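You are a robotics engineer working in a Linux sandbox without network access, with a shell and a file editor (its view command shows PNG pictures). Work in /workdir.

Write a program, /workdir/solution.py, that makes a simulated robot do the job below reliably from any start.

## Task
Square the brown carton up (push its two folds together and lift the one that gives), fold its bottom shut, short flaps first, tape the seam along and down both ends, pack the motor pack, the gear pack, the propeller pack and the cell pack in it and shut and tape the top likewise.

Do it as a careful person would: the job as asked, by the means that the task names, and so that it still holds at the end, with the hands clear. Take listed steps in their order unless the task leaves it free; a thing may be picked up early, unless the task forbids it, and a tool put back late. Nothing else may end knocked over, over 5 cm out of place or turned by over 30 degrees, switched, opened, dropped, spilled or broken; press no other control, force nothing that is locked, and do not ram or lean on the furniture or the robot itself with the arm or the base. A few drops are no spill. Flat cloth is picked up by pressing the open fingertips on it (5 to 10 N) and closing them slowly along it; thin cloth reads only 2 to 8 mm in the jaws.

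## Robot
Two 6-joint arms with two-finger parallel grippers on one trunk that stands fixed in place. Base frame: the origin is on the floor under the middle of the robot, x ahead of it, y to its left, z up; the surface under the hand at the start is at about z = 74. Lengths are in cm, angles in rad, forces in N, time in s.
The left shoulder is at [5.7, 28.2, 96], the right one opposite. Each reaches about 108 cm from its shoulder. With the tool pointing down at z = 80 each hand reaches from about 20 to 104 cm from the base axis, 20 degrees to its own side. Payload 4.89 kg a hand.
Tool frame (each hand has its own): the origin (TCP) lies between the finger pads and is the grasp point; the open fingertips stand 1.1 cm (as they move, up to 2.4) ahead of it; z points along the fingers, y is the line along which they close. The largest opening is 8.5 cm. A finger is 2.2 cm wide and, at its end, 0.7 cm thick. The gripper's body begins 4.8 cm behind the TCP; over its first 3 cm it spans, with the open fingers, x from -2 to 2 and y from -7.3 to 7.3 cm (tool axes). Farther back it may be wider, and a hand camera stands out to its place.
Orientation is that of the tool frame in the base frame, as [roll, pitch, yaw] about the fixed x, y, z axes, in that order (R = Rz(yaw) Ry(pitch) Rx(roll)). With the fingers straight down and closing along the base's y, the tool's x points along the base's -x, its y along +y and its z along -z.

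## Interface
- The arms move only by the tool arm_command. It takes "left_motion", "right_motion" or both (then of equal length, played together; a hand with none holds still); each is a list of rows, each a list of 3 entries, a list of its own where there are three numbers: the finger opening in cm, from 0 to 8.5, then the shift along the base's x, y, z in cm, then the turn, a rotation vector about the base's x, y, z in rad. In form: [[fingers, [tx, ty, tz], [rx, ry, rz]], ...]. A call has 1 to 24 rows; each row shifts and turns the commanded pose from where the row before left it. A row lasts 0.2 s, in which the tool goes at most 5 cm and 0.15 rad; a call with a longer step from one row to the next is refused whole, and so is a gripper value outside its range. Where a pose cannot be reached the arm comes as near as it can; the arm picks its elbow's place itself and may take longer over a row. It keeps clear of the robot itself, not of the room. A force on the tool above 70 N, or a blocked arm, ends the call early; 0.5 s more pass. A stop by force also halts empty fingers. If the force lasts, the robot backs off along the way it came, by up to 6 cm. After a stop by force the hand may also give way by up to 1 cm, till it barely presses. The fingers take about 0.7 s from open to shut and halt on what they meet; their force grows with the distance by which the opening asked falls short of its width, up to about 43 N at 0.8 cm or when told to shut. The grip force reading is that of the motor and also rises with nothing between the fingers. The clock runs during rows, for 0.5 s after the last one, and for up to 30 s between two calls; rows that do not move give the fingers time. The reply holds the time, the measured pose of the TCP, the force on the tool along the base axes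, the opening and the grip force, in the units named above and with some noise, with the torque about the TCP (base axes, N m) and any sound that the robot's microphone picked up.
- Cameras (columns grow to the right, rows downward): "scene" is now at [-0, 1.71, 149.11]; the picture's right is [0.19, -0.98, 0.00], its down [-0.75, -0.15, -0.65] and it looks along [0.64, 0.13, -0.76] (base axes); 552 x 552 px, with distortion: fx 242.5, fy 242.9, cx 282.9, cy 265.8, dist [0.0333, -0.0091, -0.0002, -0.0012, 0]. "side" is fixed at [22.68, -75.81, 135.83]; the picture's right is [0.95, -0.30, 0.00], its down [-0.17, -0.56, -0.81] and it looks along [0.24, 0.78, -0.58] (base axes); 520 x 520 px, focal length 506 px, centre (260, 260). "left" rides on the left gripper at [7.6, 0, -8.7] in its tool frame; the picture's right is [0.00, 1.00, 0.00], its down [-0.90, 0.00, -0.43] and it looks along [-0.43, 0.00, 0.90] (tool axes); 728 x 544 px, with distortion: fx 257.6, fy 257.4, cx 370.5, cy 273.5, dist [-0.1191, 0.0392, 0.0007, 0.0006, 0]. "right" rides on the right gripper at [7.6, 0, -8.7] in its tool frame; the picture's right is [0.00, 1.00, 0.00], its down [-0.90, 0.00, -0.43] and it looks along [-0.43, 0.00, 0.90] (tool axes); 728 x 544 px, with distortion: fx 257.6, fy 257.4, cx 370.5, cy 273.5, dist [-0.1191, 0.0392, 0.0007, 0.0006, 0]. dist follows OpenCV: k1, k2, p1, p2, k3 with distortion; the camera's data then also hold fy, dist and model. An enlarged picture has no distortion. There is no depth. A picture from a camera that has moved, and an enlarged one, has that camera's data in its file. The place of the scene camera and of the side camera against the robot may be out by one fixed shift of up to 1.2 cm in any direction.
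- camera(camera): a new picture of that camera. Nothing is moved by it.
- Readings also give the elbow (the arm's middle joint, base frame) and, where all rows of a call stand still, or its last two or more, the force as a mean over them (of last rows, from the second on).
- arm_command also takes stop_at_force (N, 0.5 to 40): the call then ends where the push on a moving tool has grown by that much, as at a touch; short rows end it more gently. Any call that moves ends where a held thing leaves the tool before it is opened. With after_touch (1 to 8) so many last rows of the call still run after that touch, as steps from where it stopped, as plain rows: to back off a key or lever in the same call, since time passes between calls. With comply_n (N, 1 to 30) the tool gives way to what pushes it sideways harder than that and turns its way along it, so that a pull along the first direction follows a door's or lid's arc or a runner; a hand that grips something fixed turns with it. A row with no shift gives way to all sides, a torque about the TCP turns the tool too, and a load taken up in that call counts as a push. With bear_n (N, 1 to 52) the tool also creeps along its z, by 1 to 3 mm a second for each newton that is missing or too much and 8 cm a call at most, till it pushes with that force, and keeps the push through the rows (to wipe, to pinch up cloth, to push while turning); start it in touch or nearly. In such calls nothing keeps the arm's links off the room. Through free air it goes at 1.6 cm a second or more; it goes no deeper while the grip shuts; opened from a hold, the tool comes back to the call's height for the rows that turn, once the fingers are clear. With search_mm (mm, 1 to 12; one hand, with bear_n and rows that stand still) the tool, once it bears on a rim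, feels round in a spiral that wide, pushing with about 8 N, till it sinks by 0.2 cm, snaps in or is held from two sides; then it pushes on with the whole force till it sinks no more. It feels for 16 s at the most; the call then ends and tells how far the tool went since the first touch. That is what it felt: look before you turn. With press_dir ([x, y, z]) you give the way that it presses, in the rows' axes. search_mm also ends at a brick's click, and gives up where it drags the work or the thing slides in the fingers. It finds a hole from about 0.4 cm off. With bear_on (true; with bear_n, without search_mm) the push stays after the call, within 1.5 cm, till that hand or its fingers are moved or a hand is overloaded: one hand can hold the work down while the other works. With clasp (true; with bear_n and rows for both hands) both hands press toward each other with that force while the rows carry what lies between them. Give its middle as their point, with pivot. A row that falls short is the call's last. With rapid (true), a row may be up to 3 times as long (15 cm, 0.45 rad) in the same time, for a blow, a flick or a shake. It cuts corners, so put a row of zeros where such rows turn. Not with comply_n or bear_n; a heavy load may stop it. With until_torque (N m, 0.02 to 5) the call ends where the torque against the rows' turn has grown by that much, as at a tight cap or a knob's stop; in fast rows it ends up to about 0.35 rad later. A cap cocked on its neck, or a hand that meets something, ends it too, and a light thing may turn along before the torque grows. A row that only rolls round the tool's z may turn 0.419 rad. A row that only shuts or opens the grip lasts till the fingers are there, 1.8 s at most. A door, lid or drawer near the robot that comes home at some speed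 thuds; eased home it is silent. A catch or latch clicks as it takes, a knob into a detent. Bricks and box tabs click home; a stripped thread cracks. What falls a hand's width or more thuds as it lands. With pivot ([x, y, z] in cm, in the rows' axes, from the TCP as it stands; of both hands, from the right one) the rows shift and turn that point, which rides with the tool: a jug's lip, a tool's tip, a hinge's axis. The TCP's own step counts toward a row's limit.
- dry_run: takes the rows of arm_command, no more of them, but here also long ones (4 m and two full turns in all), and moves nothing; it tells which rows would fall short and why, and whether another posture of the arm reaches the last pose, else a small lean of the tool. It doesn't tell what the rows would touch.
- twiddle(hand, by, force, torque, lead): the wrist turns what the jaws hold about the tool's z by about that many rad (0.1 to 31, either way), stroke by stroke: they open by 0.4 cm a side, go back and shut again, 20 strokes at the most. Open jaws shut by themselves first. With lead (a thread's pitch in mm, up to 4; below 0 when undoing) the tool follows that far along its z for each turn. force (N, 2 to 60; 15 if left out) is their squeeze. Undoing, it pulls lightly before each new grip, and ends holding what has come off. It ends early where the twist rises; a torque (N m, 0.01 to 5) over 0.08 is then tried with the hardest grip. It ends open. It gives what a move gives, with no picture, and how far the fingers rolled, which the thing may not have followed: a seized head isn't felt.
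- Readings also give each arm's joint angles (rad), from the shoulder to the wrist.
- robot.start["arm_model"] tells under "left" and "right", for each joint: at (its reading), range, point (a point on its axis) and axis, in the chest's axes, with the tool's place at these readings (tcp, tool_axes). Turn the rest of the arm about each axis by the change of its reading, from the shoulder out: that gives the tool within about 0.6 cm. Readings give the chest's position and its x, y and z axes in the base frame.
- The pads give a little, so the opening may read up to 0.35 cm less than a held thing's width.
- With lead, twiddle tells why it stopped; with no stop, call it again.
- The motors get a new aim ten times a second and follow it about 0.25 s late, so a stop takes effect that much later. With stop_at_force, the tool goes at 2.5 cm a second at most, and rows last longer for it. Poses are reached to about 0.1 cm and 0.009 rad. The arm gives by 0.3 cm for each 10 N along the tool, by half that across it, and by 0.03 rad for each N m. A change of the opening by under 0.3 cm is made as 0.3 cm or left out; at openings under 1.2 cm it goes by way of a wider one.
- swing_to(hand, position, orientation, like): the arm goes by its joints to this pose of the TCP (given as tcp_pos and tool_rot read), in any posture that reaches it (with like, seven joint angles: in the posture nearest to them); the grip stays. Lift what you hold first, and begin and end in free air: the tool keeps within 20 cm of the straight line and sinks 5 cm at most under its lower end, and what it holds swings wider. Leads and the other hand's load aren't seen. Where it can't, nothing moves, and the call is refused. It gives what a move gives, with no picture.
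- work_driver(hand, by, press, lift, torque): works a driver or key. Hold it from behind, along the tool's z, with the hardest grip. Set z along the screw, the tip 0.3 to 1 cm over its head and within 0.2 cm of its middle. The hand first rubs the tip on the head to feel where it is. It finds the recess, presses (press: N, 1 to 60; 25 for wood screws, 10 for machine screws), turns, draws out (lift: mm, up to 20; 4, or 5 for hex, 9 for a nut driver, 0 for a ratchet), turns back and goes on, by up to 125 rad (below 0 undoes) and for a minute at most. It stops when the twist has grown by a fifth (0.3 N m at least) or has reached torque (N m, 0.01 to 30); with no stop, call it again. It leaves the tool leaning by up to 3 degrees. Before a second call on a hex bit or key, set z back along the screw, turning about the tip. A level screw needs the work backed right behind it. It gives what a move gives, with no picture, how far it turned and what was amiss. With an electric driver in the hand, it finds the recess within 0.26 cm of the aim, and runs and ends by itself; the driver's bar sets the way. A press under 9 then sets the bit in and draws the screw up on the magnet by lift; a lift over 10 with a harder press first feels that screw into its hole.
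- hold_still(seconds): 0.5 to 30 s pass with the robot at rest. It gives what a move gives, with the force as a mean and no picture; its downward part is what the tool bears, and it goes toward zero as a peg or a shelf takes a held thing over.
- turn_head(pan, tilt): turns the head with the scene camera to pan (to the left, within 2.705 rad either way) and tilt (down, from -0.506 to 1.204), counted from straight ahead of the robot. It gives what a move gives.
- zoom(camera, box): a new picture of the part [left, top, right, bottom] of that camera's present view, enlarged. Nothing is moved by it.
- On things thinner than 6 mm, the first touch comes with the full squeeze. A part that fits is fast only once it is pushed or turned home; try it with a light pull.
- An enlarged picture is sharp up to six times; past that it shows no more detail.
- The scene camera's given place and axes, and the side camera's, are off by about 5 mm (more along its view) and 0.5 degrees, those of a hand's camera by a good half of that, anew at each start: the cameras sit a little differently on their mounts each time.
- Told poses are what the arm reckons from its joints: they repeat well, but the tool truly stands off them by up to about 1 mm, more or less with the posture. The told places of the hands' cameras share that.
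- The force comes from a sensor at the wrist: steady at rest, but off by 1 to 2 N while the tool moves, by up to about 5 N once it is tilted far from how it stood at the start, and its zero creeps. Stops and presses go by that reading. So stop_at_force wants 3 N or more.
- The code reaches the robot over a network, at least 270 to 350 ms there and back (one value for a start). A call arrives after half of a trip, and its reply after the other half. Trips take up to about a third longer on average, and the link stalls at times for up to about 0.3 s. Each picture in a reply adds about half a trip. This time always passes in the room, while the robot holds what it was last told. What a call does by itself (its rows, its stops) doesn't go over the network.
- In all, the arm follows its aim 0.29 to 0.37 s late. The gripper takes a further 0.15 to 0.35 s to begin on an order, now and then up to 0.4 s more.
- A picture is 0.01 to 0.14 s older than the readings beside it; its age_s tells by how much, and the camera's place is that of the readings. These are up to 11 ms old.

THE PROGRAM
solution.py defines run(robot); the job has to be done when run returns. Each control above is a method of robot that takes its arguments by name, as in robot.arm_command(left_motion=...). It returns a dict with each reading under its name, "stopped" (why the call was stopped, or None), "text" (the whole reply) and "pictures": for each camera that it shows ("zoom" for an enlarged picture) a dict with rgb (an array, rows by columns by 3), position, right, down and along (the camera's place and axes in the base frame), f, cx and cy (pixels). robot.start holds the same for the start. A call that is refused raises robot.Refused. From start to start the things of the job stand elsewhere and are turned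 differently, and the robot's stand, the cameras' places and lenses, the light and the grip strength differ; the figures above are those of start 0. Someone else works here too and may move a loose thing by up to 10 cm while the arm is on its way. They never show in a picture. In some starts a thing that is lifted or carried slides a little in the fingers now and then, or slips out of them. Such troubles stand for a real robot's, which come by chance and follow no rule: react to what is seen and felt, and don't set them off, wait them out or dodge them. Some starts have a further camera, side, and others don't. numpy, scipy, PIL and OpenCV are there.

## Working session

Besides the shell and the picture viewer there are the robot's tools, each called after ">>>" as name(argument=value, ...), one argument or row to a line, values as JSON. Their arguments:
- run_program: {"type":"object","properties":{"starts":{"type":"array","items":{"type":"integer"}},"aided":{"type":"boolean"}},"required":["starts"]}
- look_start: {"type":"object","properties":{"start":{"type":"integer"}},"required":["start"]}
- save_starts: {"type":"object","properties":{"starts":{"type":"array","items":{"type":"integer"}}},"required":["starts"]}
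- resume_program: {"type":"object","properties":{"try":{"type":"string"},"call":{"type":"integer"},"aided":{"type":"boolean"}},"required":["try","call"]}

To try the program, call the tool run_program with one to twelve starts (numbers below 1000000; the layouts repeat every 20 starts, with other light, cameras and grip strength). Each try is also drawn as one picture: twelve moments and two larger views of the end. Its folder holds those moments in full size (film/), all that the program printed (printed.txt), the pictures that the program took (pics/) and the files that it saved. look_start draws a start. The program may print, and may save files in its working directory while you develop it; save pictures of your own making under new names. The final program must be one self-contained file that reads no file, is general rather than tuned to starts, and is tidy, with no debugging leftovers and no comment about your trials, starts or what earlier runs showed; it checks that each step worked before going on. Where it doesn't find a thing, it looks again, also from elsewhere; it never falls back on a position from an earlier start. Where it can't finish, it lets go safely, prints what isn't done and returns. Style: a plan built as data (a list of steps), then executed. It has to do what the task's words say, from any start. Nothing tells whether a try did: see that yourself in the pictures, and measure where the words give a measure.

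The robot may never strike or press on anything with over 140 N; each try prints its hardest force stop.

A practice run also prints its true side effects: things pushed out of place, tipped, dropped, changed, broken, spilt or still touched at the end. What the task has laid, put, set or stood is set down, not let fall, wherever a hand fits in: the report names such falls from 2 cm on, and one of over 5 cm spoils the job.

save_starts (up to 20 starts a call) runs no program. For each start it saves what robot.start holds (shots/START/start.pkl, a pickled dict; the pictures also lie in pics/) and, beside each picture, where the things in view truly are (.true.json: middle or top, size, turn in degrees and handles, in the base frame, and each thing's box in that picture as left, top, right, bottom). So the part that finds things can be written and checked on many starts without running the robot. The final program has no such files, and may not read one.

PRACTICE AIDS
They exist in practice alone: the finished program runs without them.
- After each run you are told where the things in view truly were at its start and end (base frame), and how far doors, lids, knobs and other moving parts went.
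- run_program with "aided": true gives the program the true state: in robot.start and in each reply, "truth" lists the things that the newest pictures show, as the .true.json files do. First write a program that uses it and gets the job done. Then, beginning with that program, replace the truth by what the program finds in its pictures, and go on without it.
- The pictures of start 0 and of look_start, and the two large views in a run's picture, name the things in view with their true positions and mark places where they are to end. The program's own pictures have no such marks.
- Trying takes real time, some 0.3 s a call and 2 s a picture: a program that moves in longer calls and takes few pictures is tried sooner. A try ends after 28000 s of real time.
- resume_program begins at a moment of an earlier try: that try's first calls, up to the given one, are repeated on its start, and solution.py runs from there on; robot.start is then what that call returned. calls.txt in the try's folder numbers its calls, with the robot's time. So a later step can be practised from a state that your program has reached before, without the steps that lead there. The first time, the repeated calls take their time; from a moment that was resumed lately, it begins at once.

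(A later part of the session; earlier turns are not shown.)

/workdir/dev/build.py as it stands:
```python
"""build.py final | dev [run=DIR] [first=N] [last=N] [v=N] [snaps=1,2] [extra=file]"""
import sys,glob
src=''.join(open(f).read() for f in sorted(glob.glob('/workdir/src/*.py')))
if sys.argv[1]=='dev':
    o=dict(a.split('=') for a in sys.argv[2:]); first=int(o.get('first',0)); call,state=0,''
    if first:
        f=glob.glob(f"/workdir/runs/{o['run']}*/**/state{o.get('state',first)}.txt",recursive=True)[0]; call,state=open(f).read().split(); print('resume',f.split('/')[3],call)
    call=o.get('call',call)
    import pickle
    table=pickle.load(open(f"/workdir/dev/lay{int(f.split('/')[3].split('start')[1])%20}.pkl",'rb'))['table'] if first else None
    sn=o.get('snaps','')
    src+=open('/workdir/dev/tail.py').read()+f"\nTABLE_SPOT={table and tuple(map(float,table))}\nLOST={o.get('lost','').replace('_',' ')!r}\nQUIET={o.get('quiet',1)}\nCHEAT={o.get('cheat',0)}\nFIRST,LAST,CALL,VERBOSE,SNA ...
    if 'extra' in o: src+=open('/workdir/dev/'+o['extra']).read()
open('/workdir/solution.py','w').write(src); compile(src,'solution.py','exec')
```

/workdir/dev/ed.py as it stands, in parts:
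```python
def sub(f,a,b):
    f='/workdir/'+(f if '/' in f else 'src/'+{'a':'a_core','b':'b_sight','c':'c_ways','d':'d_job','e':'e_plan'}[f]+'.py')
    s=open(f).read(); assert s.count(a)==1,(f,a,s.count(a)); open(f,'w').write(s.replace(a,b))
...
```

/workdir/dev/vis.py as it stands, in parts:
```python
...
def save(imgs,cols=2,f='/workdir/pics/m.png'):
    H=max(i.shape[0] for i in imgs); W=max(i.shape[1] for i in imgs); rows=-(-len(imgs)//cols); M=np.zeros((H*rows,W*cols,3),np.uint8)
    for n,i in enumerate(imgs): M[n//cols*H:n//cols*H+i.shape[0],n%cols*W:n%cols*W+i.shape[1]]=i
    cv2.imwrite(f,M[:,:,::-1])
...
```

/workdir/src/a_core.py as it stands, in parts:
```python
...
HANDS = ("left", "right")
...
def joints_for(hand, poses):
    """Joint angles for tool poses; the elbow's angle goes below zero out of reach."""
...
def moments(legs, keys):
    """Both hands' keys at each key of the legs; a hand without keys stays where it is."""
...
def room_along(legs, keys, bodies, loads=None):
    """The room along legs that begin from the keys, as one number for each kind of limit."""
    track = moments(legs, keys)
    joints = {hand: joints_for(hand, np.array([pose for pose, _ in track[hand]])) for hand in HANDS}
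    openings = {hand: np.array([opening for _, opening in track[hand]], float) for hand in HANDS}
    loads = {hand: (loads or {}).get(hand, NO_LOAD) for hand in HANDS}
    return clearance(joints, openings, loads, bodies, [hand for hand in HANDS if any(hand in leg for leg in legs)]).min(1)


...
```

```bash
cd /workdir; cp -r src backup/src_078; cat dev/l2.py dev/off.py dev/ed.py; cat dev/tail.py; cat dev/slip.py; ls runs | tail -12
```

```text
exec(open('/workdir/dev/off.py').read())
_s=search
def search(f,*a,**k):
    s,m=_s(f,*a,**k)
    if m<1 and len(s)>5: print('   ',s.round(),f(*s).round(1)[f(*s)<1.5],np.nonzero(f(*s)<1.5)[0])
    return s,m
for i in map(int,sys.argv[1:]):
    j=job_for(i); t=time.time(); R=[]; f=j.room_at_best_places; j.room_at_best_places=lambda: (R.append(f()),R[-1])[1]
    try: j.choose_places()
    except Failure as e: print(e)
    o=f'{i} rooms {np.round(R,1)} '+' '.join(str(spot_of(p).round().astype(int)) for p in j.places.values())
    if 'tray' in j.places: j.packs={k:j.places['tray']@np.linalg.inv(j.things['tray'])@p for k,p in j.packs.items()}; j.things['tray']=j.places['tray']
    for w,c in (('bottom',(1,0)),('top',(3,2))):
        j.carton=Carton(j.places[w],*c); g,r=j.taping_grasp(); o+=f' gun {np.degrees(np.arcsin(g[0,2])):.0f} {r:.1f}'
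    for k,p in j.packs.items(): j.things[k]=p@shift(z=0.4+SIZES[k][2]/2)
    o+=' packs '+' '.join(f'{r:.1f}/{spans(k,g)[1]:.1f}' for k in j.packs for g,r in [j.pack_grasp(k)])
    print(o,f'{time.time()-t:.0f}s',flush=True)
exec(open('/workdir/dev/vis.py').read())
class Fake:
    def __init__(s,i): s.start=pickle.load(open(f'/workdir/shots/{i}/start.pkl','rb'))
def job_for(i):
    j=Job(Fake(i)); j.things={k:place(*v) for k,v in pickle.load(open(f'/workdir/dev/lay{i}.pkl','rb')).items()}
    j.things[GUN]=j.things.pop('gun'); j.carton=Carton(j.things.pop('flat')); j.arms.keys=dict(HOME)
    j.packs={k:j.things.pop(k) for k in PACKS if k in j.things}
    j.things.pop("edge")
    return j
def sub(f,a,b):
    f='/workdir/'+(f if '/' in f else 'src/'+{'a':'a_core','b':'b_sight','c':'c_ways','d':'d_job','e':'e_plan'}[f]+'.py')
    s=open(f).read(); assert s.count(a)==1,(f,a,s.count(a)); open(f,'w').write(s.replace(a,b))
def between(f,a,z,b):
    f='/workdir/'+(f if '/' in f else 'src/'+{'a':'a_core','b':'b_sight','c':'c_ways','d':'d_job','e':'e_plan'}[f]+'.py')
    s=open(f).read(); assert s.count(a)==1,(f,a,s.count(a)); i=s.index(a); j=len(s) if z is None else s.index(z,i+1); open(f,'w').write(s[:i]+b+s[j:])


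# ================= development tail
import re, os, pickle, base64, time, traceback, inspect
np.set_printoptions(precision=2, suppress=True, linewidth=200)
class Proxy:
    def __init__(s, robot, n):
        s.r_last, s.reply = [], None; s.r, s.n, s.start, s.Refused, s.T, s.clock = robot, n, robot.start, robot.Refused, {}, robot.start.get('clock', 0)
    def __getattr__(s, name):
        f = getattr(s.r, name)
        def call(**kw):
            r = f(**kw); s.n += 1; s.clock = r.get('clock', s.clock)
            for t in r.get('truth') or []: s.T[t['name'].replace('brown carton ', '')] = dict(t, n=s.n)
            if name == 'arm_command' and VERBOSE:
                fr = [x for x in inspect.stack()[1:6] if x.function not in ('follow', 'grip', 'follow_gently', 'slipping')][0]
                o = f'  {s.n} {s.clock:.0f}s {fr.function}:{fr.frame.f_locals.get("name", fr.lineno)} r{max(len(v) for k, v in kw.items() if k.endswith("motion"))}'
                for h in HANDS:
                    f3 = np.array(r[h + "_wrist_force"]) @ (JOB.carton.pose[:3, :3] if JOB.carton else np.eye(3))
                    o += f' {h[0].upper() if h + "_motion" in kw else h[0]}[{f3[0]:.1f} {f3[1]:.1f} {f3[2]:.1f}]' + (f'w{r[h + "_gripper_width"]:.2f}' if h + '_motion' in kw else '')
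                if fr.function == 'move': o += ' ' + str(np.array(fr.frame.f_locals['stations'][-1], float))
                if r['stopped']: o += ' STOP ' + r['stopped'][11:60]
                o += ''.join(' ' + l for l in r['text'].splitlines() if l.startswith('heard'))
                if VERBOSE > 1 or r['stopped'] or ('heard' in o and not o.endswith('heard: rip')): print(o)
                s.last = (getattr(s, 'r_last', [])[-2:] + [o]); s.r_last = s.last; s.reply = r
            return r
        return call
JOB = None; STEP = [0]
def fresh(): return {k: t for k, t in JOB.robot.T.items() if t['n'] > JOB.robot.n - 4}
def true_error(pose):
    T = fresh(); inv = np.linalg.inv(pose); o = ''
    for k, nm in (('brown carton', 'F'), ('back wall', 'B'), ('left wall', 'L'), ('right wall', 'R')):
        if k in T: o += f" {nm}{carried(inv, np.array(T[k]['centre'], float))}"
    if 'brown carton' in T: o += f" dyaw {(T['brown carton']['yaw'] - yaw_of(pose) + 90) % 180 - 90:.1f}"
    return o + ' ' + ' '.join(sorted(''.join(w[0] for w in k.split()) + f"={t['now']:.0f}" for k, t in T.items() if 'now' in t and abs(t['now']) > 3))
def true_pose(c):
    T = fresh(); f = T.get('brown carton')
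    if not f: return None
    y0 = yaw_of(c.pose); yaw = y0 + (f['yaw'] - y0 + 90) % 180 - 90
    if c.turns is None: return place(*f['centre'][:2], yaw) @ shift(-7.5)
    for a, b in (('left wall', 'right wall'), ('brown carton', 'back wall')):
        if a in T and b in T: return place(*(np.array(T[a]['centre'][:2]) + T[b]['centre'][:2]) / 2, yaw)
    return place(*f['centre'][:2], yaw) @ shift(-1.3 * (c.turns == 0), {1: -7.5, 3: 7.5}.get(c.turns, 0))
_init = View.__init__
def init(self, picture, balls=(), hulls=()):
    _init(self, picture, balls, hulls); self.raw = (dict(picture, rgb=cv2.imencode('.png', np.ascontiguousarray(picture['rgb']))[1]), balls, hulls)
View.__init__ = init
def dump(views, who, tp, a, k):
    c = JOB.carton
    pickle.dump(dict(views=[(dict(v.raw[0], position=v.position), *v.raw[1:]) for v in views], who=who, true=tp, T=fresh(), carton=c and (c.pose, c.turns, c.folds), args=a, kw=k, step=STEP[0], keys=JOB.arms.keys), open(f'see{JOB.robot.n:03d}.pkl', 'wb'))
def brief(v): return '[' + ' '.join(f'{x:.1f}' for x in v) + ']'
_cfind = Carton.find
def cfind(self, views, *a):
    pose, fit = _cfind(self, views, *a); tp = true_pose(self)
    print(f'  {JOB.robot.n} carton {self.turns},{self.folds} moved {brief(spot_of(np.linalg.inv(self.pose) @ pose))} fit {fit:.2f}' + ('' if tp is None else f' err {brief(spot_of(np.linalg.inv(tp) @ pose))} ' + true_error(pose).split('dyaw')[-1].split(' ', 2)[-1]))
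    dump(views, 'carton', tp, a, {})
    return (tp, 1.0) if CHEAT and tp is not None else (pose, fit)
Carton.find = cfind
def thing_error(name, pose):
    t = fresh().get('blue tape gun' if name == GUN else name)
    if not t: return ''
    c = carried(pose, vec(9.45, 1.7, 2.9) * (name == GUN)); m = 360 if name == GUN else 180
    return f" err {brief(c - t['centre'])} {(yaw_of(pose) - t['yaw'] + m / 2) % m - m / 2:.0f} tilt {np.degrees(np.arccos(min(1, pose[2, 2]))):.0f}/{t.get('tilt', 0)}"
_find = Look.find
def find(self, views, *a, **k):
    pose, fit = _find(self, views, *a, **k); fr = inspect.stack()[1]; who = fr.function
    if who == '<genexpr>': return pose, fit
    name = next((k for L in (LOOKS, FALLEN_LOOKS) for k, l in L.items() if l is self), "") or fr.frame.f_locals.get("name", "")
    o = f'  {JOB.robot.n} {who} {name} {brief(spot_of(pose))} fit {fit:.2f}' + thing_error(name, pose)
    if who == 'calibrate': o = f'  calibrate {(np.linalg.inv(a[0]) @ pose)[:3, 3]} {fit:.2f}'
    elif who not in ('survey', 'search_for', 'ready_pack'): dump(views, who + ' ' + name, None, a, k)
    if who not in ('survey', 'ready_pack') or VERBOSE > 1 or fit < 0.25: print(o)
    return pose, fit
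Look.find = find
_ff = Look.find_fallen
def find_fallen(self, views, *a):
    pose, fit = _ff(self, views, *a); name = next(k for k, l in FALLEN_LOOKS.items() if l is self)
    print(f'  {JOB.robot.n} fallen {name} views {len(views)} reach {a[1]} {brief(pose[:3, 3])} up {brief(pose[2, :3])} fit {fit:.2f}' + thing_error(name, pose)); dump(views, 'fallen ' + name, None, a, {})
    return pose, fit
Look.find_fallen = find_fallen
_gs = grasp_seen
def grasp_seen(view, tool, grasp):
    G, fit = _gs(view, tool, grasp); g = grasp @ np.linalg.inv(G); t = fresh().get('blue tape gun')
    e = brief(carried(np.linalg.inv(tool @ np.linalg.inv(G)), np.array(t['centre'], float)) - (9.45, 1.7, 2.9)) if t else ''
    print(f'  {JOB.robot.n} grasp slide {carried(g, grasp[:3, 3])[0] - grasp[0, 3]:.1f} turn {np.degrees(np.arctan2(-g[2, 0], g[0, 0])):.1f} fit {fit:.2f} err {e}')
    return G, fit
_search = search
def search(room_of, *a, **k):
    s, m = _search(room_of, *a, **k)
    if m < 0.3 and inspect.stack()[1].function not in ('best_rest',) or inspect.stack()[1].function in ('room_at_best_places', 'drag'): print(f'  search {inspect.stack()[1].function} {s.round(0)} room {m:.1f} at {room_of(*s).argmin()}')
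    return s, m
def snap(job, size=50, at=None):
    c = job.robot.camera(camera='scene')['pictures']['scene'] if not hasattr(job, 'cam') else job.cam
    job.cam = {k: c[k] for k in ('position', 'right', 'down', 'along', 'f', 'cx', 'cy')}
    d = (job.carton.pose[:3, 3] + Z * 12 if at is None else at) - np.array(c['position']); zc = d @ c['along']
    u, v, k = c['cx'] + c['f'] * (d @ c['right']) / zc, c['cy'] + c['f'] * (d @ c['down']) / zc, c['f'] * size / 2 / zc
    job.robot.zoom(camera='scene', box=[int(max(0, u - k)), int(max(0, v - k)), int(min(551, u + k)), int(min(551, v + k))])
    print(f'  {job.robot.n} snap' + true_error(job.carton.pose))
_run, _Job = run, Job
class Stop(BaseException): pass
def wrap(number, step):
    action = step.action
    def act(job, *a):
        if number < FIRST and not STEP[0]: return
        if number >= LAST: raise Stop
        STEP[0] = number; print(f'#{number} {step.what} @{job.robot.n} {job.robot.clock:.0f}s')
        st = {k: v for k, v in job.__dict__.items() if k not in ('robot', 'arms', 'carton', 'cam')}
        if job.carton:
            st.update(keys=job.arms.keys, loads=job.arms.loads, carton=(job.carton.pose, job.carton.turns, job.carton.folds))
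            open(f'state{number}' + ('_%d' % job.robot.n if os.path.exists(f'state{number}.txt') else '') + '.txt', 'w').write(f'{job.robot.n} ' + base64.b64encode(pickle.dumps(st)).decode())
        try: action(job, *a)
        except Failure as e:
            if not isinstance(e, Slip) and job.robot.reply:
                print('  LAST' + '\n  LAST'.join(job.robot.r_last)); print('  LAST ' + ' '.join(f'{x.name}:{x.lineno}' for x in traceback.extract_tb(e.__traceback__)[1:]))
                if 'short of' in str(e): print('  LAST ' + ' | '.join(l[:150] for l in job.robot.reply['text'].splitlines() if not re.match(r'(left|right)_(?!joint)|chest|head|clock', l)))
            if job.carton and VERBOSE: snap(job)
            raise
        if number in SNAPS: snap(job)
    step.action = act
def run(robot):
    global JOB, Job
    JOB = job = _Job(Proxy(robot, CALL)); Job = lambda robot: job
    if STATE:
        st = pickle.loads(base64.b64decode(STATE)); job.arms.keys, job.arms.loads = st.pop('keys'), st.pop('loads')
        c = st.pop('carton'); job.carton = Carton(c[0], c[1], c[2] or 0); job.__dict__.update(st)
        if LOST:
            job.arms.keys = Arms(robot).keys; job.arms.loads = {h: NO_LOAD for h in HANDS}; job.held = None
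            job.things[LOST] = job.arms.pose(hand_for(LOST)); job.unsure.add(LOST); job.homes.setdefault(LOST, job.things[LOST])
            if job.unloaded is None: job.see_carton(in_doubt=True)
        job.things.setdefault('table', place(*TABLE_SPOT))
        for d in (job.things, job.places):
            if 'gun' in d: d[GUN] = d.pop('gun')
    for number, step in enumerate(PLAN): wrap(number, step)
    try: _run(job.robot)
    except Stop: pass
    except Exception: print(traceback.format_exc()[-900:])
    print(f'END @{job.robot.n} {job.robot.clock:.0f}s')
    if QUIET: print(' ' * 1500)

# ---- practice slips: the fingers open in mid-move
import zlib
SLIP = dict(done=[], left=None, rng=None)
_getattr = Proxy.__getattr__
def slip_getattr(s, name):
    call = _getattr(s, name)
    if name != 'arm_command': return call
    def slipping(**kw):
        if SLIP['rng'] is None:
            SLIP['rng'] = np.random.default_rng(zlib.crc32(np.ascontiguousarray(s.start['pictures']['scene']['rgb'][::9, ::9]).tobytes()) + SEED if 'scene' in s.start.get('pictures', {}) else SEED)
        who = [x.function for x in inspect.stack()[1:5] if x.function not in ('follow', 'grip', 'follow_gently')][0]
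        for stage, (hand, steps, span) in enumerate(STAGES):
            rows = kw.get(hand + '_motion')
            if rows and JOB.arms.holds(hand) and kw.get('stop_at_force', 20) == 20 and who in SLIP_IN and stage not in SLIP['done'] and STEP[0] in steps:
                if SLIP['left'] is None: SLIP['left'] = int(SLIP['rng'].integers(*span))
                k = SLIP['left']; SLIP['left'] -= len(rows)
                if k < len(rows):
                    k = min(k, 21); SLIP['left'] = None; SLIP['done'].append(stage); w = min(8.5, JOB.arms.width(hand) + 1.0)
                    new = {m: [list(r) for r in v[:k + 3]] for m, v in kw.items() if m.endswith('motion')}
                    for r in new[hand + '_motion'][k:]: r[0] = w
                    call(**new); s.hold_still(seconds=1)
                    r = dict(call(**{hand + '_motion': [[rows[0][0], [0, 0, 0], [0, 0, 0]]]}))
                    r['stopped'] = f'stopped in row {k + 1} ({hand} hand): the held thing left the tool'
                    print(f'  {s.n} SLIP in {who} hand at {np.array(r[hand + "_tcp_pos"])}')
                    return r
        return call(**kw)
    return slipping
Proxy.__getattr__ = slip_getattr
SEED, SLIP_IN = 2, ('travel', 'take_gun', 'lay_gun_down', 'pack', 'move_gun')
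STAGES = [('right', (12, 13, 14), (8, 85)), ('left', (21, 24), (2, 45)), ('left', (27, 30), (2, 45)), ('right', (37, 38, 39), (8, 85))]
073_start22
074_start50
074_start66
074_start68
074_start85
075_start68
076_start68
077_start100
077_start106
077_start107
077_start112
078_start100
```

```bash
cd /workdir; f=$(ls -d runs/077_start106*); ls $f | head -30; grep -n -v "^LAST" $f/printed.txt | cut -c1-220 | head -90
```

```text
calls.txt
film
film.png
pics
printed.txt
see010.pkl
see025.pkl
see035.pkl
see046.pkl
see062.pkl
see076.pkl
see079.pkl
see095.pkl
see100.pkl
see102.pkl
see113.pkl
see118.pkl
see122.pkl
see134.pkl
see139.pkl
see151.pkl
see156.pkl
see159.pkl
see171.pkl
see173.pkl
see178.pkl
see182.pkl
see185.pkl
see188.pkl
see192.pkl
1:#0 find the things @0 0s
2:  calibrate [ 0.04  0.16 -0.48] 0.74
3:  calibrate [-0.16  0.24 -0.2 ] 0.70
4:#1 choose where to work @6 8s
5:  search room_at_best_places [ 26.   0. -16.] room 2.2 at 3
6:  search room_at_best_places [ 53. -28.  47.  27.   0. -13.] room 1.7 at 1
7:  search room_at_best_places [ 54. -26.  40.  24.  -0. -13.] room 1.3 at 0
8:  search room_at_best_places [ 59. -33.  86.  32.  -6.  32.  14.  32.  -9.  32.   3.] room 2.7 at 18
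9:#2 slide the tray aside if it is in the way @6 8s
10:#3 make room round the flat carton @6 8s
11:#4 square the carton up @6 8s
12:  10 carton None,0 moved [0.5 -0.0 0.9] fit 0.36 err [-0.2 0.1 0.9] bw=178
13:  17 60s square_up:raise r5 L[1.4 -1.9 -2.0]w6.05 R[-1.9 0.6 1.3]w7.56 STOP row 5 (right hand): the held thing left the tool;
14:#5 turn it bottom up @21 72s
15:  25 carton 0,0 moved [-1.0 -0.0 0.3] fit 0.48 err [-0.1 0.0 1.2] bw=101 lw=79 rw=79
16:#6 have the carton in its place for the bottom @32 102s
17:  35 carton 1,0 moved [-0.3 0.1 -0.6] fit 0.56 err [-0.3 -0.0 0.0] bw=90 lw=90 rw=90
18:#7 have the tape gun at hand for the bottom @42 125s
19:#8 fold the bottom's short flaps @42 125s
20:  46 carton 1,0 moved [-0.2 -0.0 0.6] fit 0.42 err [-0.2 0.0 0.5] bw=90 lw=90 rw=90
21:#9 fold the bottom's long flaps @59 163s
22:  62 carton 1,1 moved [0.6 -0.3 -1.9] fit 0.40 err [0.1 -0.1 -0.4] bw=93 lbf=96 lw=87 rbf=97 rw=87
23:#10 have the tape gun at hand while holding the bottom @74 201s
24:#11 see where the bottom's seam lies @74 201s
25:  76 carton 1,2 moved [-0.1 -1.2 0.5] fit 0.33 err [0.2 -0.2 -0.9] bbf=90 btf=8 bw=93 fbf=90 lbf=90 lw=87 rbf=90
26:#12 take the tape gun for the bottom @76 201s
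27:  79 see_thing tape gun [53.8 -67.9 -15.2] fit 0.36 err [-0.9 0.2 0.0] 1 tilt 0/0
28:  84 grasp slide 0.8 turn -0.8 fit 0.60 err [-0.1 -0.0 -0.1]
29:#13 tape the bottom @86 230s
30:  89 SLIP in travel hand at [ 63.06 -65.94 103.91]
31:  91 snap F[ 0.03  8.   12.1 ] B[-0.35 -7.47 12.1 ] L[10.52  0.4  12.1 ] R[-10.78   0.05  12.1 ] dyaw 0.9 bbf=90 btf=7 bw=93 fbf=90 lbf=90 lw=87 rbf=90 rw=87
32:Could not tape the bottom: what the right hand held has slipped out.
33:#10 have the tape gun at hand while holding the bottom @93 241s
34:  95 fallen tape gun views 1 reach 14 [44.6 -49.2 77.8] up [0.4 -0.9 -0.1] fit 0.41
35:  100 fallen tape gun views 2 reach 4 [44.6 -48.9 77.1] up [0.4 -0.9 0.0] fit 0.38
36:  100 search_for tape gun [46.9 -47.2 -61.5] fit 0.03
37:  search taping_grasp [ 24.  -1. -34.] room -3.4 at 2
38:  102 see_thing tape gun [44.8 -49.1 -57.7] fit 0.27 err [0.1 -0.2 0.0] -1 tilt 90/90
39:  107 snap F[ 0.03  8.   12.1 ] B[-0.35 -7.47 12.1 ] L[10.52  0.4  12.1 ] R[-10.85  -0.01  12.1 ] dyaw 0.9 bbf=90 bw=93 fbf=90 lbf=90 lw=87 rbf=90 rw=87
40:Could not have the tape gun at hand while holding the bottom: the fingers did not close on the tape gun.
41:#6 have the carton in its place for the bottom @110 299s
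42:#7 have the tape gun at hand for the bottom @110 299s
43:  113 fallen tape gun views 1 reach 14 [45.3 -48.7 77.4] up [0.4 -0.9 -0.0] fit 0.41 err [-0.1 -0.2 0.1] 1 tilt 93/90
44:  118 fallen tape gun views 2 reach 4 [45.4 -48.4 77.2] up [0.4 -0.9 -0.0] fit 0.37 err [-0.1 -0.0 0.0] -1 tilt 90/90
45:  118 search_for tape gun [47.6 -46.5 -56.8] fit 0.02 err [1.5 1.8 -2.0] 3 tilt 0/90
46:  search taping_grasp [  8.  -4. -45.] room -5.5 at 4
47:  122 see_thing tape gun [45.8 -49.0 -60.7] fit 0.26 err [0.3 -0.6 0.0] -1 tilt 90/90
48:  129 snap F[-0.16 10.15 12.1 ] B[ 1.18 -5.21 12.1 ] R[-10.13   1.48  12.1 ] dyaw 4.9 bbf=52 bw=90 fbf=52 lbf=87 rbf=87 rw=90
49:Could not have the tape gun at hand for the bottom: the fingers did not close on the tape gun.
50:#7 have the tape gun at hand for the bottom @132 378s
51:  134 fallen tape gun views 1 reach 14 [46.2 -48.2 77.4] up [0.4 -0.9 -0.0] fit 0.40 err [0.1 -0.2 0.1] 1 tilt 93/90
52:  139 fallen tape gun views 2 reach 4 [46.2 -48.4 78.3] up [0.3 -0.9 -0.2] fit 0.26 err [-0.3 -0.9 0.5] -0 tilt 102/90
53:  139 search_for tape gun [48.5 -46.4 -65.9] fit 0.01 err [0.8 0.7 -2.0] -3 tilt 0/90
54:  search taping_grasp [  8.   0. -23.] room -4.0 at 3
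55:  search drag [  2. -22. 202.  17.] room 5.8 at 5
56:  144 438s drag:1570 r24 l[0.2 0.9 0.0] R[0.7 -0.1 1.0]w0.00 STOP row 5 (right hand): the force on the tool changed
57:  151 fallen tape gun views 1 reach 14 [47.8 -70.2 77.2] up [0.4 -0.9 -0.0] fit 0.33 err [0.0 -0.1 0.1] 1 tilt 90/90
58:  156 fallen tape gun views 2 reach 4 [47.7 -70.0 78.0] up [0.4 -0.9 -0.2] fit 0.27 err [-0.5 -0.3 0.4] 0 tilt 101/90
59:  156 search_for tape gun [50.0 -69.4 -63.3] fit 0.02 err [0.9 -0.0 -2.0] -0 tilt 0/90
60:  159 see_thing tape gun [47.6 -69.9 -63.1] fit 0.23 err [-0.6 -0.3 0.4] -0 tilt 101/90
61:  168 512s set_down:tape gun r13 l[0.9 0.9 -1.0] R[-0.7 -0.6 -2.0]w3.39 STOP row 8 (right hand): the force on the tool changed
62:  171 see_thing tape gun [52.6 -67.5 -2.3] fit 0.35 err [-0.8 -0.1 0.0] 1 tilt 0/0
63:  173 fallen tape gun views 1 reach 14 [52.9 -67.6 75.2] up [-0.0 -0.2 1.0] fit 0.23 err [-0.4 -0.2 0.6] -2 tilt 10/0
64:  178 fallen tape gun views 2 reach 4 [53.3 -67.6 74.0] up [-0.0 -0.0 1.0] fit 0.23 err [-0.2 -0.1 0.0] 1 tilt 0/0
65:  178 search_for tape gun [53.4 -67.4 -3.4] fit 0.29 err [-0.0 -0.2 0.0] -0 tilt 0/0
66:#8 fold the bottom's short flaps @178 539s
67:  182 carton 1,1.5 moved [0.1 2.4 5.2] fit 0.43 err [-0.4 -0.1 0.3] bbf=52 bw=90 fbf=52 lbf=87 lw=90 rbf=87 rw=90
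68:  185 carton 1,1.5 moved [0.2 2.4 5.7] fit 0.41 err [-0.3 -0.1 0.8] bbf=52 bw=90 fbf=52 lbf=87 lw=90 rbf=87 rw=90
69:  185 carton 1,1.5 moved [0.2 2.3 5.6] fit 0.41 err [-0.3 -0.1 0.7] bbf=52 bw=90 fbf=52 lbf=87 lw=90 rbf=87 rw=90
70:  188 carton 1,1.5 moved [-0.1 0.0 -0.3] fit 0.41 err [-0.4 -0.0 0.4] bbf=52 bw=90 fbf=52 lbf=87 lw=90 rbf=87 rw=90
71:#9 fold the bottom's long flaps @189 586s
72:  192 carton 1,1.5 moved [0.7 -0.0 -0.2] fit 0.50 err [0.3 -0.0 0.3] bbf=52 bw=90 fbf=52 lbf=87 lw=90 rbf=87 rw=90
73:#10 have the tape gun at hand while holding the bottom @203 627s
74:#11 see where the bottom's seam lies @203 627s
75:  205 carton 1,2 moved [0.1 -0.6 -0.9] fit 0.27 err [0.3 -0.1 -0.6] bbf=90 btf=5 bw=91 fbf=90 lbf=90 lw=89 rbf=90 rw=89
76:  207 carton 1,2 moved [0.1 -0.6 -0.9] fit 0.24 err [0.3 -0.1 -0.6] bbf=90 btf=4 bw=91 fbf=90 lbf=90 lw=89 rbf=90 rw=89
77:#12 take the tape gun for the bottom @207 633s
78:  210 see_thing tape gun [52.4 -68.1 0.2] fit 0.34 err [-1.2 -0.3 0.0] 3 tilt 0/0
79:  215 grasp slide 1.2 turn -0.9 fit 0.55 err [-0.1 -0.1 -0.1]
80:#13 tape the bottom @217 660s
81:  220 grasp slide 0.1 turn 1.0 fit 0.58 err [-0.1 0.0 -0.0]
82:  228 681s move:1228 r3 l[0.8 0.3 10.0] R[0.4 -1.8 -5.1]w2.21 [10.7  -4.07 95.  ] heard: rip
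83:  229 682s move:1228 r3 l[0.8 0.2 9.7] R[0.0 -1.8 -4.5]w2.21 [10.65 -2.33 95.  ] heard: rip
84:  230 684s move:1228 r3 l[0.1 0.1 9.9] R[0.3 -1.8 -4.9]w2.21 [10.59 -0.6  95.  ] heard: rip
85:  236 692s move:1228 r1 l[1.6 1.1 6.2] R[-1.9 -1.9 1.7]w2.21 [10.    0.87 90.  ] heard: rip
86:  239 697s move:1228 r3 l[2.1 0.7 6.0] R[-2.7 -0.7 10.6]w2.21 [ 7.6   0.76 87.  ] heard: rip
87:  240 698s move:1228 r2 l[2.0 1.0 6.6] R[-3.4 -1.8 4.2]w2.21 [ 6.    0.87 86.  ] heard: rip
88:  245 706s move:1228 r5 l[1.2 0.9 5.8] R[-3.2 -1.6 6.0]w2.21 [ 4.    0.84 79.  ] heard: rip
89:  246 708s move:1228 r5 l[1.5 0.8 5.9] R[-2.9 -1.5 5.9]w2.21 [ 2.    0.85 73.  ] heard: rip
90:  247 710s move:1228 r5 l[1.8 0.6 5.7] R[-2.5 -1.6 4.4]w2.21 [-1.    0.86 70.  ] heard: rip
```

```bash
cd /workdir; f=$(ls -d runs/077_start106*); sed -n 100,108p $f/calls.txt | cut -c1-250; sed -n 122,130p $f/calls.txt | cut -c1-250; ls $f/pics | sed -n 18,50p | tr '\n' ' '
```

```text
100 265.8 s camera
101 282.1 s arm_command
102 282.4 s camera
103 284.4 s arm_command
104 285.8 s arm_command
105 288.8 s arm_command
106 291.2 s arm_command
107 291.5 s zoom
108 294.3 s arm_command
122 350.6 s camera
123 357.3 s arm_command
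124 363.1 s arm_command
125 365.0 s arm_command
126 367.1 s arm_command
127 370.1 s arm_command
128 372.6 s arm_command
129 372.9 s zoom
130 374.2 s arm_command
012_right.png 032_left.json 032_left.png 033_right.json 033_right.png 046_left.json 046_left.png 047_right.json 047_right.png 060_left.json 060_left.png 061_right.json 061_right.png 080_left.json 080_left.png 081_right.json 081_right.png 096_left.json 096_left.png 098_right.json 098_right.png 102_right.json 102_right.png 107_right.json 107_right.png 114_scene.json 114_scene.png 115_zoom.json 115_zoom.png 119_right.json 119_right.png 122_right.json 122_right.png 
```

```bash
cd /workdir; f=$(ls -d runs/077_start106*); python3 - <<E
from PIL import Image
import glob
fs=sorted(glob.glob('$f/pics/*.png'))
print([x.split('/')[-1] for x in fs][12:30])
a=[Image.open('$f/pics/'+n).convert('RGB') for n in ('115_zoom.png',)]+[Image.open(x).convert('RGB') for x in fs if 'zoom' in x][2:3]
W=Image.new('RGB',(1400,700))
for i,im in enumerate(a): W.paste(im.resize((700,700)),(700*i,0))
W.save('pics/m.png')
E
```

```text
['047_right.png', '060_left.png', '061_right.png', '080_left.png', '081_right.png', '096_left.png', '098_right.png', '102_right.png', '107_right.png', '114_scene.png', '115_zoom.png', '119_right.png', '122_right.png', '125_right.png', '128_right.png', '133_zoom.png', '140_right.png', '143_right.png']
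```

View /workdir/pics/m.png

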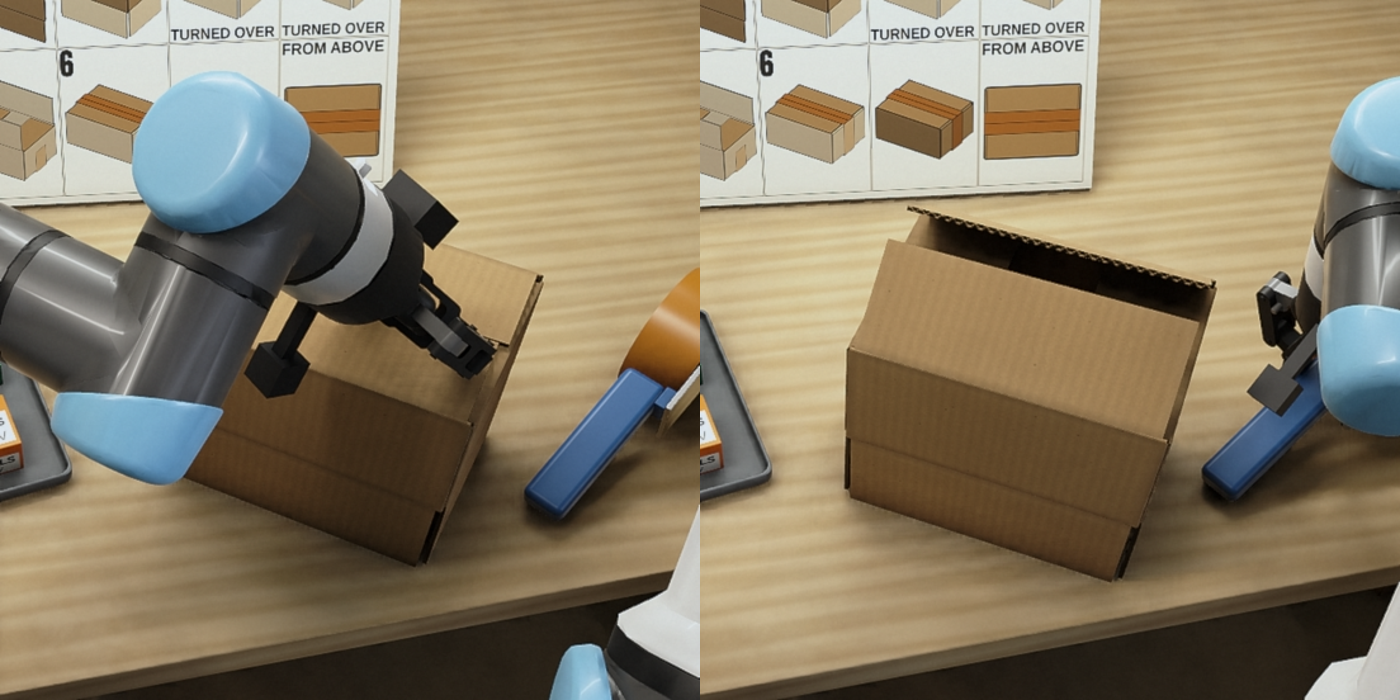

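```bash
cd /workdir; (python3 dev/l2.py 0 1 2 3 4 5 6 7 8 9 > /tmp/a0.txt &  python3 dev/l2.py 10 11 12 13 14 15 16 17 18 19 > /tmp/a1.txt; wait); cat /tmp/a0.txt /tmp/a1.txt | grep rooms > /tmp/before.txt
python3 - <<'E'
exec(open('dev/ed.py').read())
sub('a','''    """The room along legs that begin from the keys, as one number for each kind of limit."""
    track = moments(legs, keys)
    joints = {hand: joints_for(hand, np.array([pose for pose, _ in track[hand]])) for hand in HANDS}
''','''    """The room along legs that begin from the keys, as one number for each kind of limit."""
    track = moments(legs, keys)
    joints = {hand: np.unwrap(joints_for(hand, np.array([pose for pose, _ in track[hand]])), axis=0) for hand in HANDS}
''')
E
(python3 dev/l2.py 0 1 2 3 4 5 6 7 8 9 > /tmp/a0.txt &  python3 dev/l2.py 10 11 12 13 14 15 16 17 18 19 > /tmp/a1.txt; wait); cat /tmp/a0.txt /tmp/a1.txt | grep rooms > /tmp/after.txt; cat /tmp/after.txt; diff <(sed 's/ [0-9]*s$//' /tmp/before.txt) <(sed 's/ [0-9]*s$//' /tmp/after.txt)
```

```text
0 rooms [1.1] [ 45 -13  57] [ 41 -16  68] [ 51 -21  93] gun 8 1.4 gun 8 1.4 packs 0.7/4.8 0.6/5.2 0.6/5.5 0.6/5.2 17s
1 rooms [2.2] [ 51 -19  52] [ 51 -18  59] [ 56 -14 107] gun 20 2.2 gun 21 2.2 packs 0.7/4.8 0.6/5.2 0.6/5.5 0.6/5.2 14s
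2 rooms [-5.4  2. ] [49  3 38] [49  3 47] [ 67 -10  88] [  74   23 -167] gun 42 -20.2 gun 42 -20.2 packs 0.7/4.8 0.6/5.2 0.6/5.5 0.6/5.2 28s
3 rooms [2.2] [ 52 -20  51] [ 52 -20  57] [ 59 -15 100] gun 25 2.2 gun 24 2.2 packs 0.8/4.8 0.6/5.2 0.6/5.5 0.6/5.2 19s
4 rooms [2.2] [ 52 -18  52] [ 51 -18  62] [ 53 -13 100] gun 27 2.2 gun 28 2.2 packs 0.7/4.8 0.6/5.2 0.6/5.5 0.6/5.2 14s
5 rooms [2.2] [ 52 -23  49] [ 51 -23  59] [ 55 -23  95] gun 21 2.2 gun 26 2.2 packs 0.7/4.8 0.6/5.2 0.6/5.5 0.6/6.2 13s
6 rooms [1.1] [ 54 -27  48] [ 55 -26  41] [ 61 -31  86] gun 29 2.2 gun 26 2.2 packs 0.7/4.8 0.6/5.2 0.6/5.5 0.6/5.2 19s
7 rooms [-1.] [ 44 -19  57] [ 41 -21  61] [ 46 -28  89] gun 16 2.2 gun 21 1.8 packs 0.7/4.8 0.6/5.2 0.6/5.5 0.6/5.2 16s
8 rooms [2.2] [ 52 -19  51] [ 52 -22  59] [ 54 -23  91] gun 27 2.2 gun 26 2.2 packs 0.7/4.8 0.6/5.2 0.6/5.5 0.7/6.2 17s
9 rooms [2.2] [ 50 -23  51] [ 49 -23  58] [ 54 -23  94] gun 26 2.2 gun 26 2.2 packs 0.7/4.8 0.6/5.2 0.6/5.5 0.7/6.2 16s
10 rooms [2.2] [ 54 -21  47] [ 55 -20  55] [ 59 -19  97] gun 31 2.2 gun 29 2.2 packs 0.7/4.8 0.6/5.2 0.6/5.5 0.6/5.2 17s
11 rooms [1.9] [ 48 -18  59] [ 48 -24  58] [ 49 -27  88] gun 26 2.2 gun 29 2.2 packs 0.7/4.8 0.6/5.2 0.6/5.5 0.6/5.2 17s
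12 rooms [1.6] [ 51 -26  49] [ 50 -27  52] [ 53 -26  91] gun 25 2.2 gun 24 2.2 packs 0.7/4.8 0.6/5.2 0.6/5.5 0.6/5.2 13s
13 rooms [2.4] [ 49 -20  55] [ 48 -23  59] [ 54 -22  95] gun 14 2.2 gun 15 1.9 packs 0.7/4.8 0.6/5.2 0.6/5.5 1.6/6.2 16s
14 rooms [2.2] [ 51 -26  48] [ 51 -26  52] [ 61 -27  98] gun 22 2.2 gun 22 2.2 packs 0.7/4.8 0.6/5.2 0.6/5.5 0.7/6.2 15s
15 rooms [2.2] [ 52 -24  48] [ 51 -24  57] [ 56 -24  94] gun 27 2.2 gun 26 2.2 packs 0.7/4.8 0.6/5.2 0.6/5.5 0.7/6.2 13s
16 rooms [0.9] [ 51 -16  53] [ 53 -17  55] [ 59 -18 102] gun 28 2.2 gun 27 2.2 packs 0.7/4.8 0.6/5.2 0.6/5.5 0.8/6.2 14s
17 rooms [2.2] [ 50 -21  52] [ 50 -22  61] [ 53 -22  89] gun 24 2.2 gun 27 2.2 packs 0.7/4.8 0.6/5.2 0.6/5.5 0.6/5.2 18s
18 rooms [1.7] [ 44 -19  59] [ 43 -21  60] [ 48 -29  90] gun 25 2.2 gun 30 2.2 packs 0.7/4.8 0.6/5.2 0.6/5.5 0.6/6.2 18s
19 rooms [2.2] [ 51 -19  50] [ 50 -17  64] [ 55 -15 103] gun 16 2.2 gun 17 2.2 packs 0.7/4.8 0.6/5.2 0.6/5.5 0.6/5.2 19s
1c1
< 0 rooms [1.] [ 45 -13  57] [ 41 -16  68] [ 51 -22  94] gun 8 1.4 gun 8 1.4 packs 0.7/4.8 0.6/5.2 0.6/5.5 0.6/5.2
---
> 0 rooms [1.1] [ 45 -13  57] [ 41 -16  68] [ 51 -21  93] gun 8 1.4 gun 8 1.4 packs 0.7/4.8 0.6/5.2 0.6/5.5 0.6/5.2
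8c8
< 7 rooms [-0.7] [ 44 -19  57] [ 41 -21  61] [ 47 -29  89] gun 16 2.2 gun 21 1.8 packs 0.7/4.8 0.6/5.2 0.6/5.5 0.6/5.2
---
> 7 rooms [-1.] [ 44 -19  57] [ 41 -21  61] [ 46 -28  89] gun 16 2.2 gun 21 1.8 packs 0.7/4.8 0.6/5.2 0.6/5.5 0.6/5.2
12c12
< 11 rooms [1.9] [ 48 -18  59] [ 48 -24  58] [ 50 -27  88] gun 26 2.2 gun 29 2.2 packs 0.7/4.8 0.6/5.2 0.6/5.5 0.6/5.2
---
> 11 rooms [1.9] [ 48 -18  59] [ 48 -24  58] [ 49 -27  88] gun 26 2.2 gun 29 2.2 packs 0.7/4.8 0.6/5.2 0.6/5.5 0.6/5.2
18,19c18,19
< 17 rooms [2.2] [ 50 -21  52] [ 50 -22  61] [ 54 -22  88] gun 24 2.2 gun 27 2.2 packs 0.7/4.8 0.6/5.2 0.6/5.5 0.6/5.2
< 18 rooms [2.] [ 44 -19  59] [ 43 -21  60] [ 48 -29  90] gun 25 2.2 gun 30 2.2 packs 0.7/4.8 0.6/5.2 0.6/5.5 0.6/6.2
---
> 17 rooms [2.2] [ 50 -21  52] [ 50 -22  61] [ 53 -22  89] gun 24 2.2 gun 27 2.2 packs 0.7/4.8 0.6/5.2 0.6/5.5 0.6/5.2
> 18 rooms [1.7] [ 44 -19  59] [ 43 -21  60] [ 48 -29  90] gun 25 2.2 gun 30 2.2 packs 0.7/4.8 0.6/5.2 0.6/5.5 0.6/6.2
```

```bash
cd /workdir; grep -n "unwrap" src/*.py; ls runs/077_start106/state1[0-3]*; python3 dev/build.py dev run=077_start106 first=10 state=13 call=93 lost=tape_gun last=12 v=2
```

```text
src/a_core.py:273:    joints = {hand: np.unwrap(joints_for(hand, np.array([pose for pose, _ in track[hand]])), axis=0) for hand in HANDS}
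runs/077_start106/state10.txt
runs/077_start106/state10_203.txt
runs/077_start106/state11.txt
runs/077_start106/state11_203.txt
runs/077_start106/state12.txt
runs/077_start106/state12_207.txt
runs/077_start106/state13.txt
runs/077_start106/state13_217.txt
resume 077_start106 86
```

>>> resume_program(
  try="077_start106",
  call=93,
)

```text
start 106: the program ran to its end; ended at 668 s after 121 calls; force stops 0; side effects: none; picture: runs/079_start106/film.png
truly, at the start (base frame, cm): brown carton middle [60.8, -29.4, 74.2], turned -101.0 degrees; motor pack middle [65.4, 11.3, 75.9], turned -82.0 degrees; brown carton inside top [56.9, -28.7, 81.8], turned -101.0 degrees; gear pack middle [56.5, 10.0, 75.7], turned -82.0 degrees; propeller pack middle [67.1, -0.6, 75.6], turned -82.0 degrees; cell pack middle [58.2, -1.9, 76.0], turned -82.0 degrees; packing tray middle [61.8, 4.7, 74.7], turned -172.0 degrees; brown carton back bottom flap middle [49.8, -42.6, 75.1], turned to 0.0 degrees (shut 90.0, open 0.0); brown carton back wall middle [58.0, -44.2, 75.1], turned to 178.0 degrees (shut 90.0, open 0.0); brown carton back top flap middle [66.3, -45.7, 75.1], turned to 0.0 degrees (shut 90.0, open 0.0); brown carton front bottom flap middle [52.5, -27.9, 74.2], turned to 0.0 degrees (shut 90.0, open 0.0); brown carton left bottom flap middle [53.5, -25.0, 74.8], turned to 0.0 degrees (shut 90.0, open 0.0); brown carton left wall middle [61.3, -26.5, 74.8], turned to 2.0 degrees (shut 90.0, open 0.0); brown carton front top flap middle [69.0, -31.0, 74.2], turned to 0.0 degrees (shut 90.0, open 0.0); brown carton left top flap middle [69.2, -27.9, 74.8], turned to 0.0 degrees (shut 90.0, open 0.0); blue tape gun middle [64.2, -68.9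, 76.9], turned -16.0 degrees
truly, at the end (base frame, cm): brown carton middle [46.1, -23.0, 86.1], turned -124.0 degrees; motor pack middle [65.4, 11.3, 75.9], turned -82.0 degrees; brown carton inside top [52.5, -27.2, 90.1], turned -124.0 degrees; gear pack middle [56.5, 10.0, 75.7], turned -82.0 degrees; propeller pack middle [67.1, -0.6, 75.6], turned -82.0 degrees; cell pack middle [58.2, -1.9, 76.0], turned -82.0 degrees; brown carton right bottom flap middle [48.7, -33.0, 90.5], turned to 87.5 degrees (shut 90.0, open 0.0); brown carton back bottom flap middle [56.3, -30.0, 93.1], turned to 52.1 degrees (shut 90.0, open 0.0); brown carton right wall middle [46.5, -36.2, 86.1], turned to 89.4 degrees (shut 90.0, open 0.0); brown carton back wall middle [58.8, -31.6, 86.1], turned to 90.6 degrees (shut 90.0, open 0.0); brown carton front bottom flap middle [48.6, -24.6, 93.1], turned to 51.9 degrees (shut 90.0, open 0.0); blue tape gun middle [54.0, -54.8, 78.9], turned -68.0 degrees; brown carton right top flap middle [46.5, -36.2, 78.2], turned to -0.0 degrees (shut 90.0, open 0.0); brown carton left bottom flap middle [56.3, -21.6, 90.5], turned to 87.5 degrees (shut 90.0, open 0.0); brown carton back top flap middle [58.8, -31.6, 77.8], turned to 1.0 degrees (shut 90.0, open 0.0); brown carton left wall middle [58.5, -18.4, 86.1], turned to 89.4 degrees (shut 90.0, open 0.0)
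truly, parts that move: brown carton back bottom flap turns from 90 (shut) to 0 (open) degrees: 0 at the start, -12.8 to 90.3 on the way, 52.1 at the end; brown carton back wall turns from 90 (shut) to 0 (open) degrees: 178 at the start, 45 to 178 on the way, 90.6 at the end; brown carton back top flap turns from 90 (shut) to 0 (open) degrees: 0 at the start, 0 to 10.1 on the way, 1 at the end; brown carton front bottom flap turns from 90 (shut) to 0 (open) degrees: 0 at the start, 0 to 90.3 on the way, 51.9 at the end; brown carton left bottom flap turns from 90 (shut) to 0 (open) degrees: 0 at the start, 0 to 96.2 on the way, 87.5 at the end; brown carton left wall turns from 90 (shut) to 0 (open) degrees: 2 at the start, 2 to 135 on the way, 89.4 at the end; brown carton front top flap turns from 90 (shut) to 0 (open) degrees: 0 at the start, -0.3 to 2.2 on the way, 2.1 at the end; brown carton left top flap turns from 90 (shut) to 0 (open) degrees: 0 at the start, 0 to 0 on the way, -0 at the end
 lies; take the tape gun for the bottom; tape the bottom; put the tape gun back after the bottom; check the bottom's tape; take the carton to where it can be turned; lay it on its side; stand it upright; have the carton in its place for the motor pack; have the motor pack at hand; pack the motor pack; have the carton in its place for the gear pack; have the gear pack at hand; pack the gear pack; have the carton in its place for the propeller pack; have the propeller pack at hand; pack the propeller pack; have the carton in its place for the cell pack; have the cell pack at hand; pack the cell pack; have the carton in its place for the top; have the tape gun at hand for the top; fold the top's short flaps; fold the top's long flaps; have the tape gun at hand while holding the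 top; see where the top's seam lies; take the tape gun for the top; tape the top; put the tape gun back after the top; check the top's tape; slide the tray back if it was moved; take the hands clear.
END @214 667s
```

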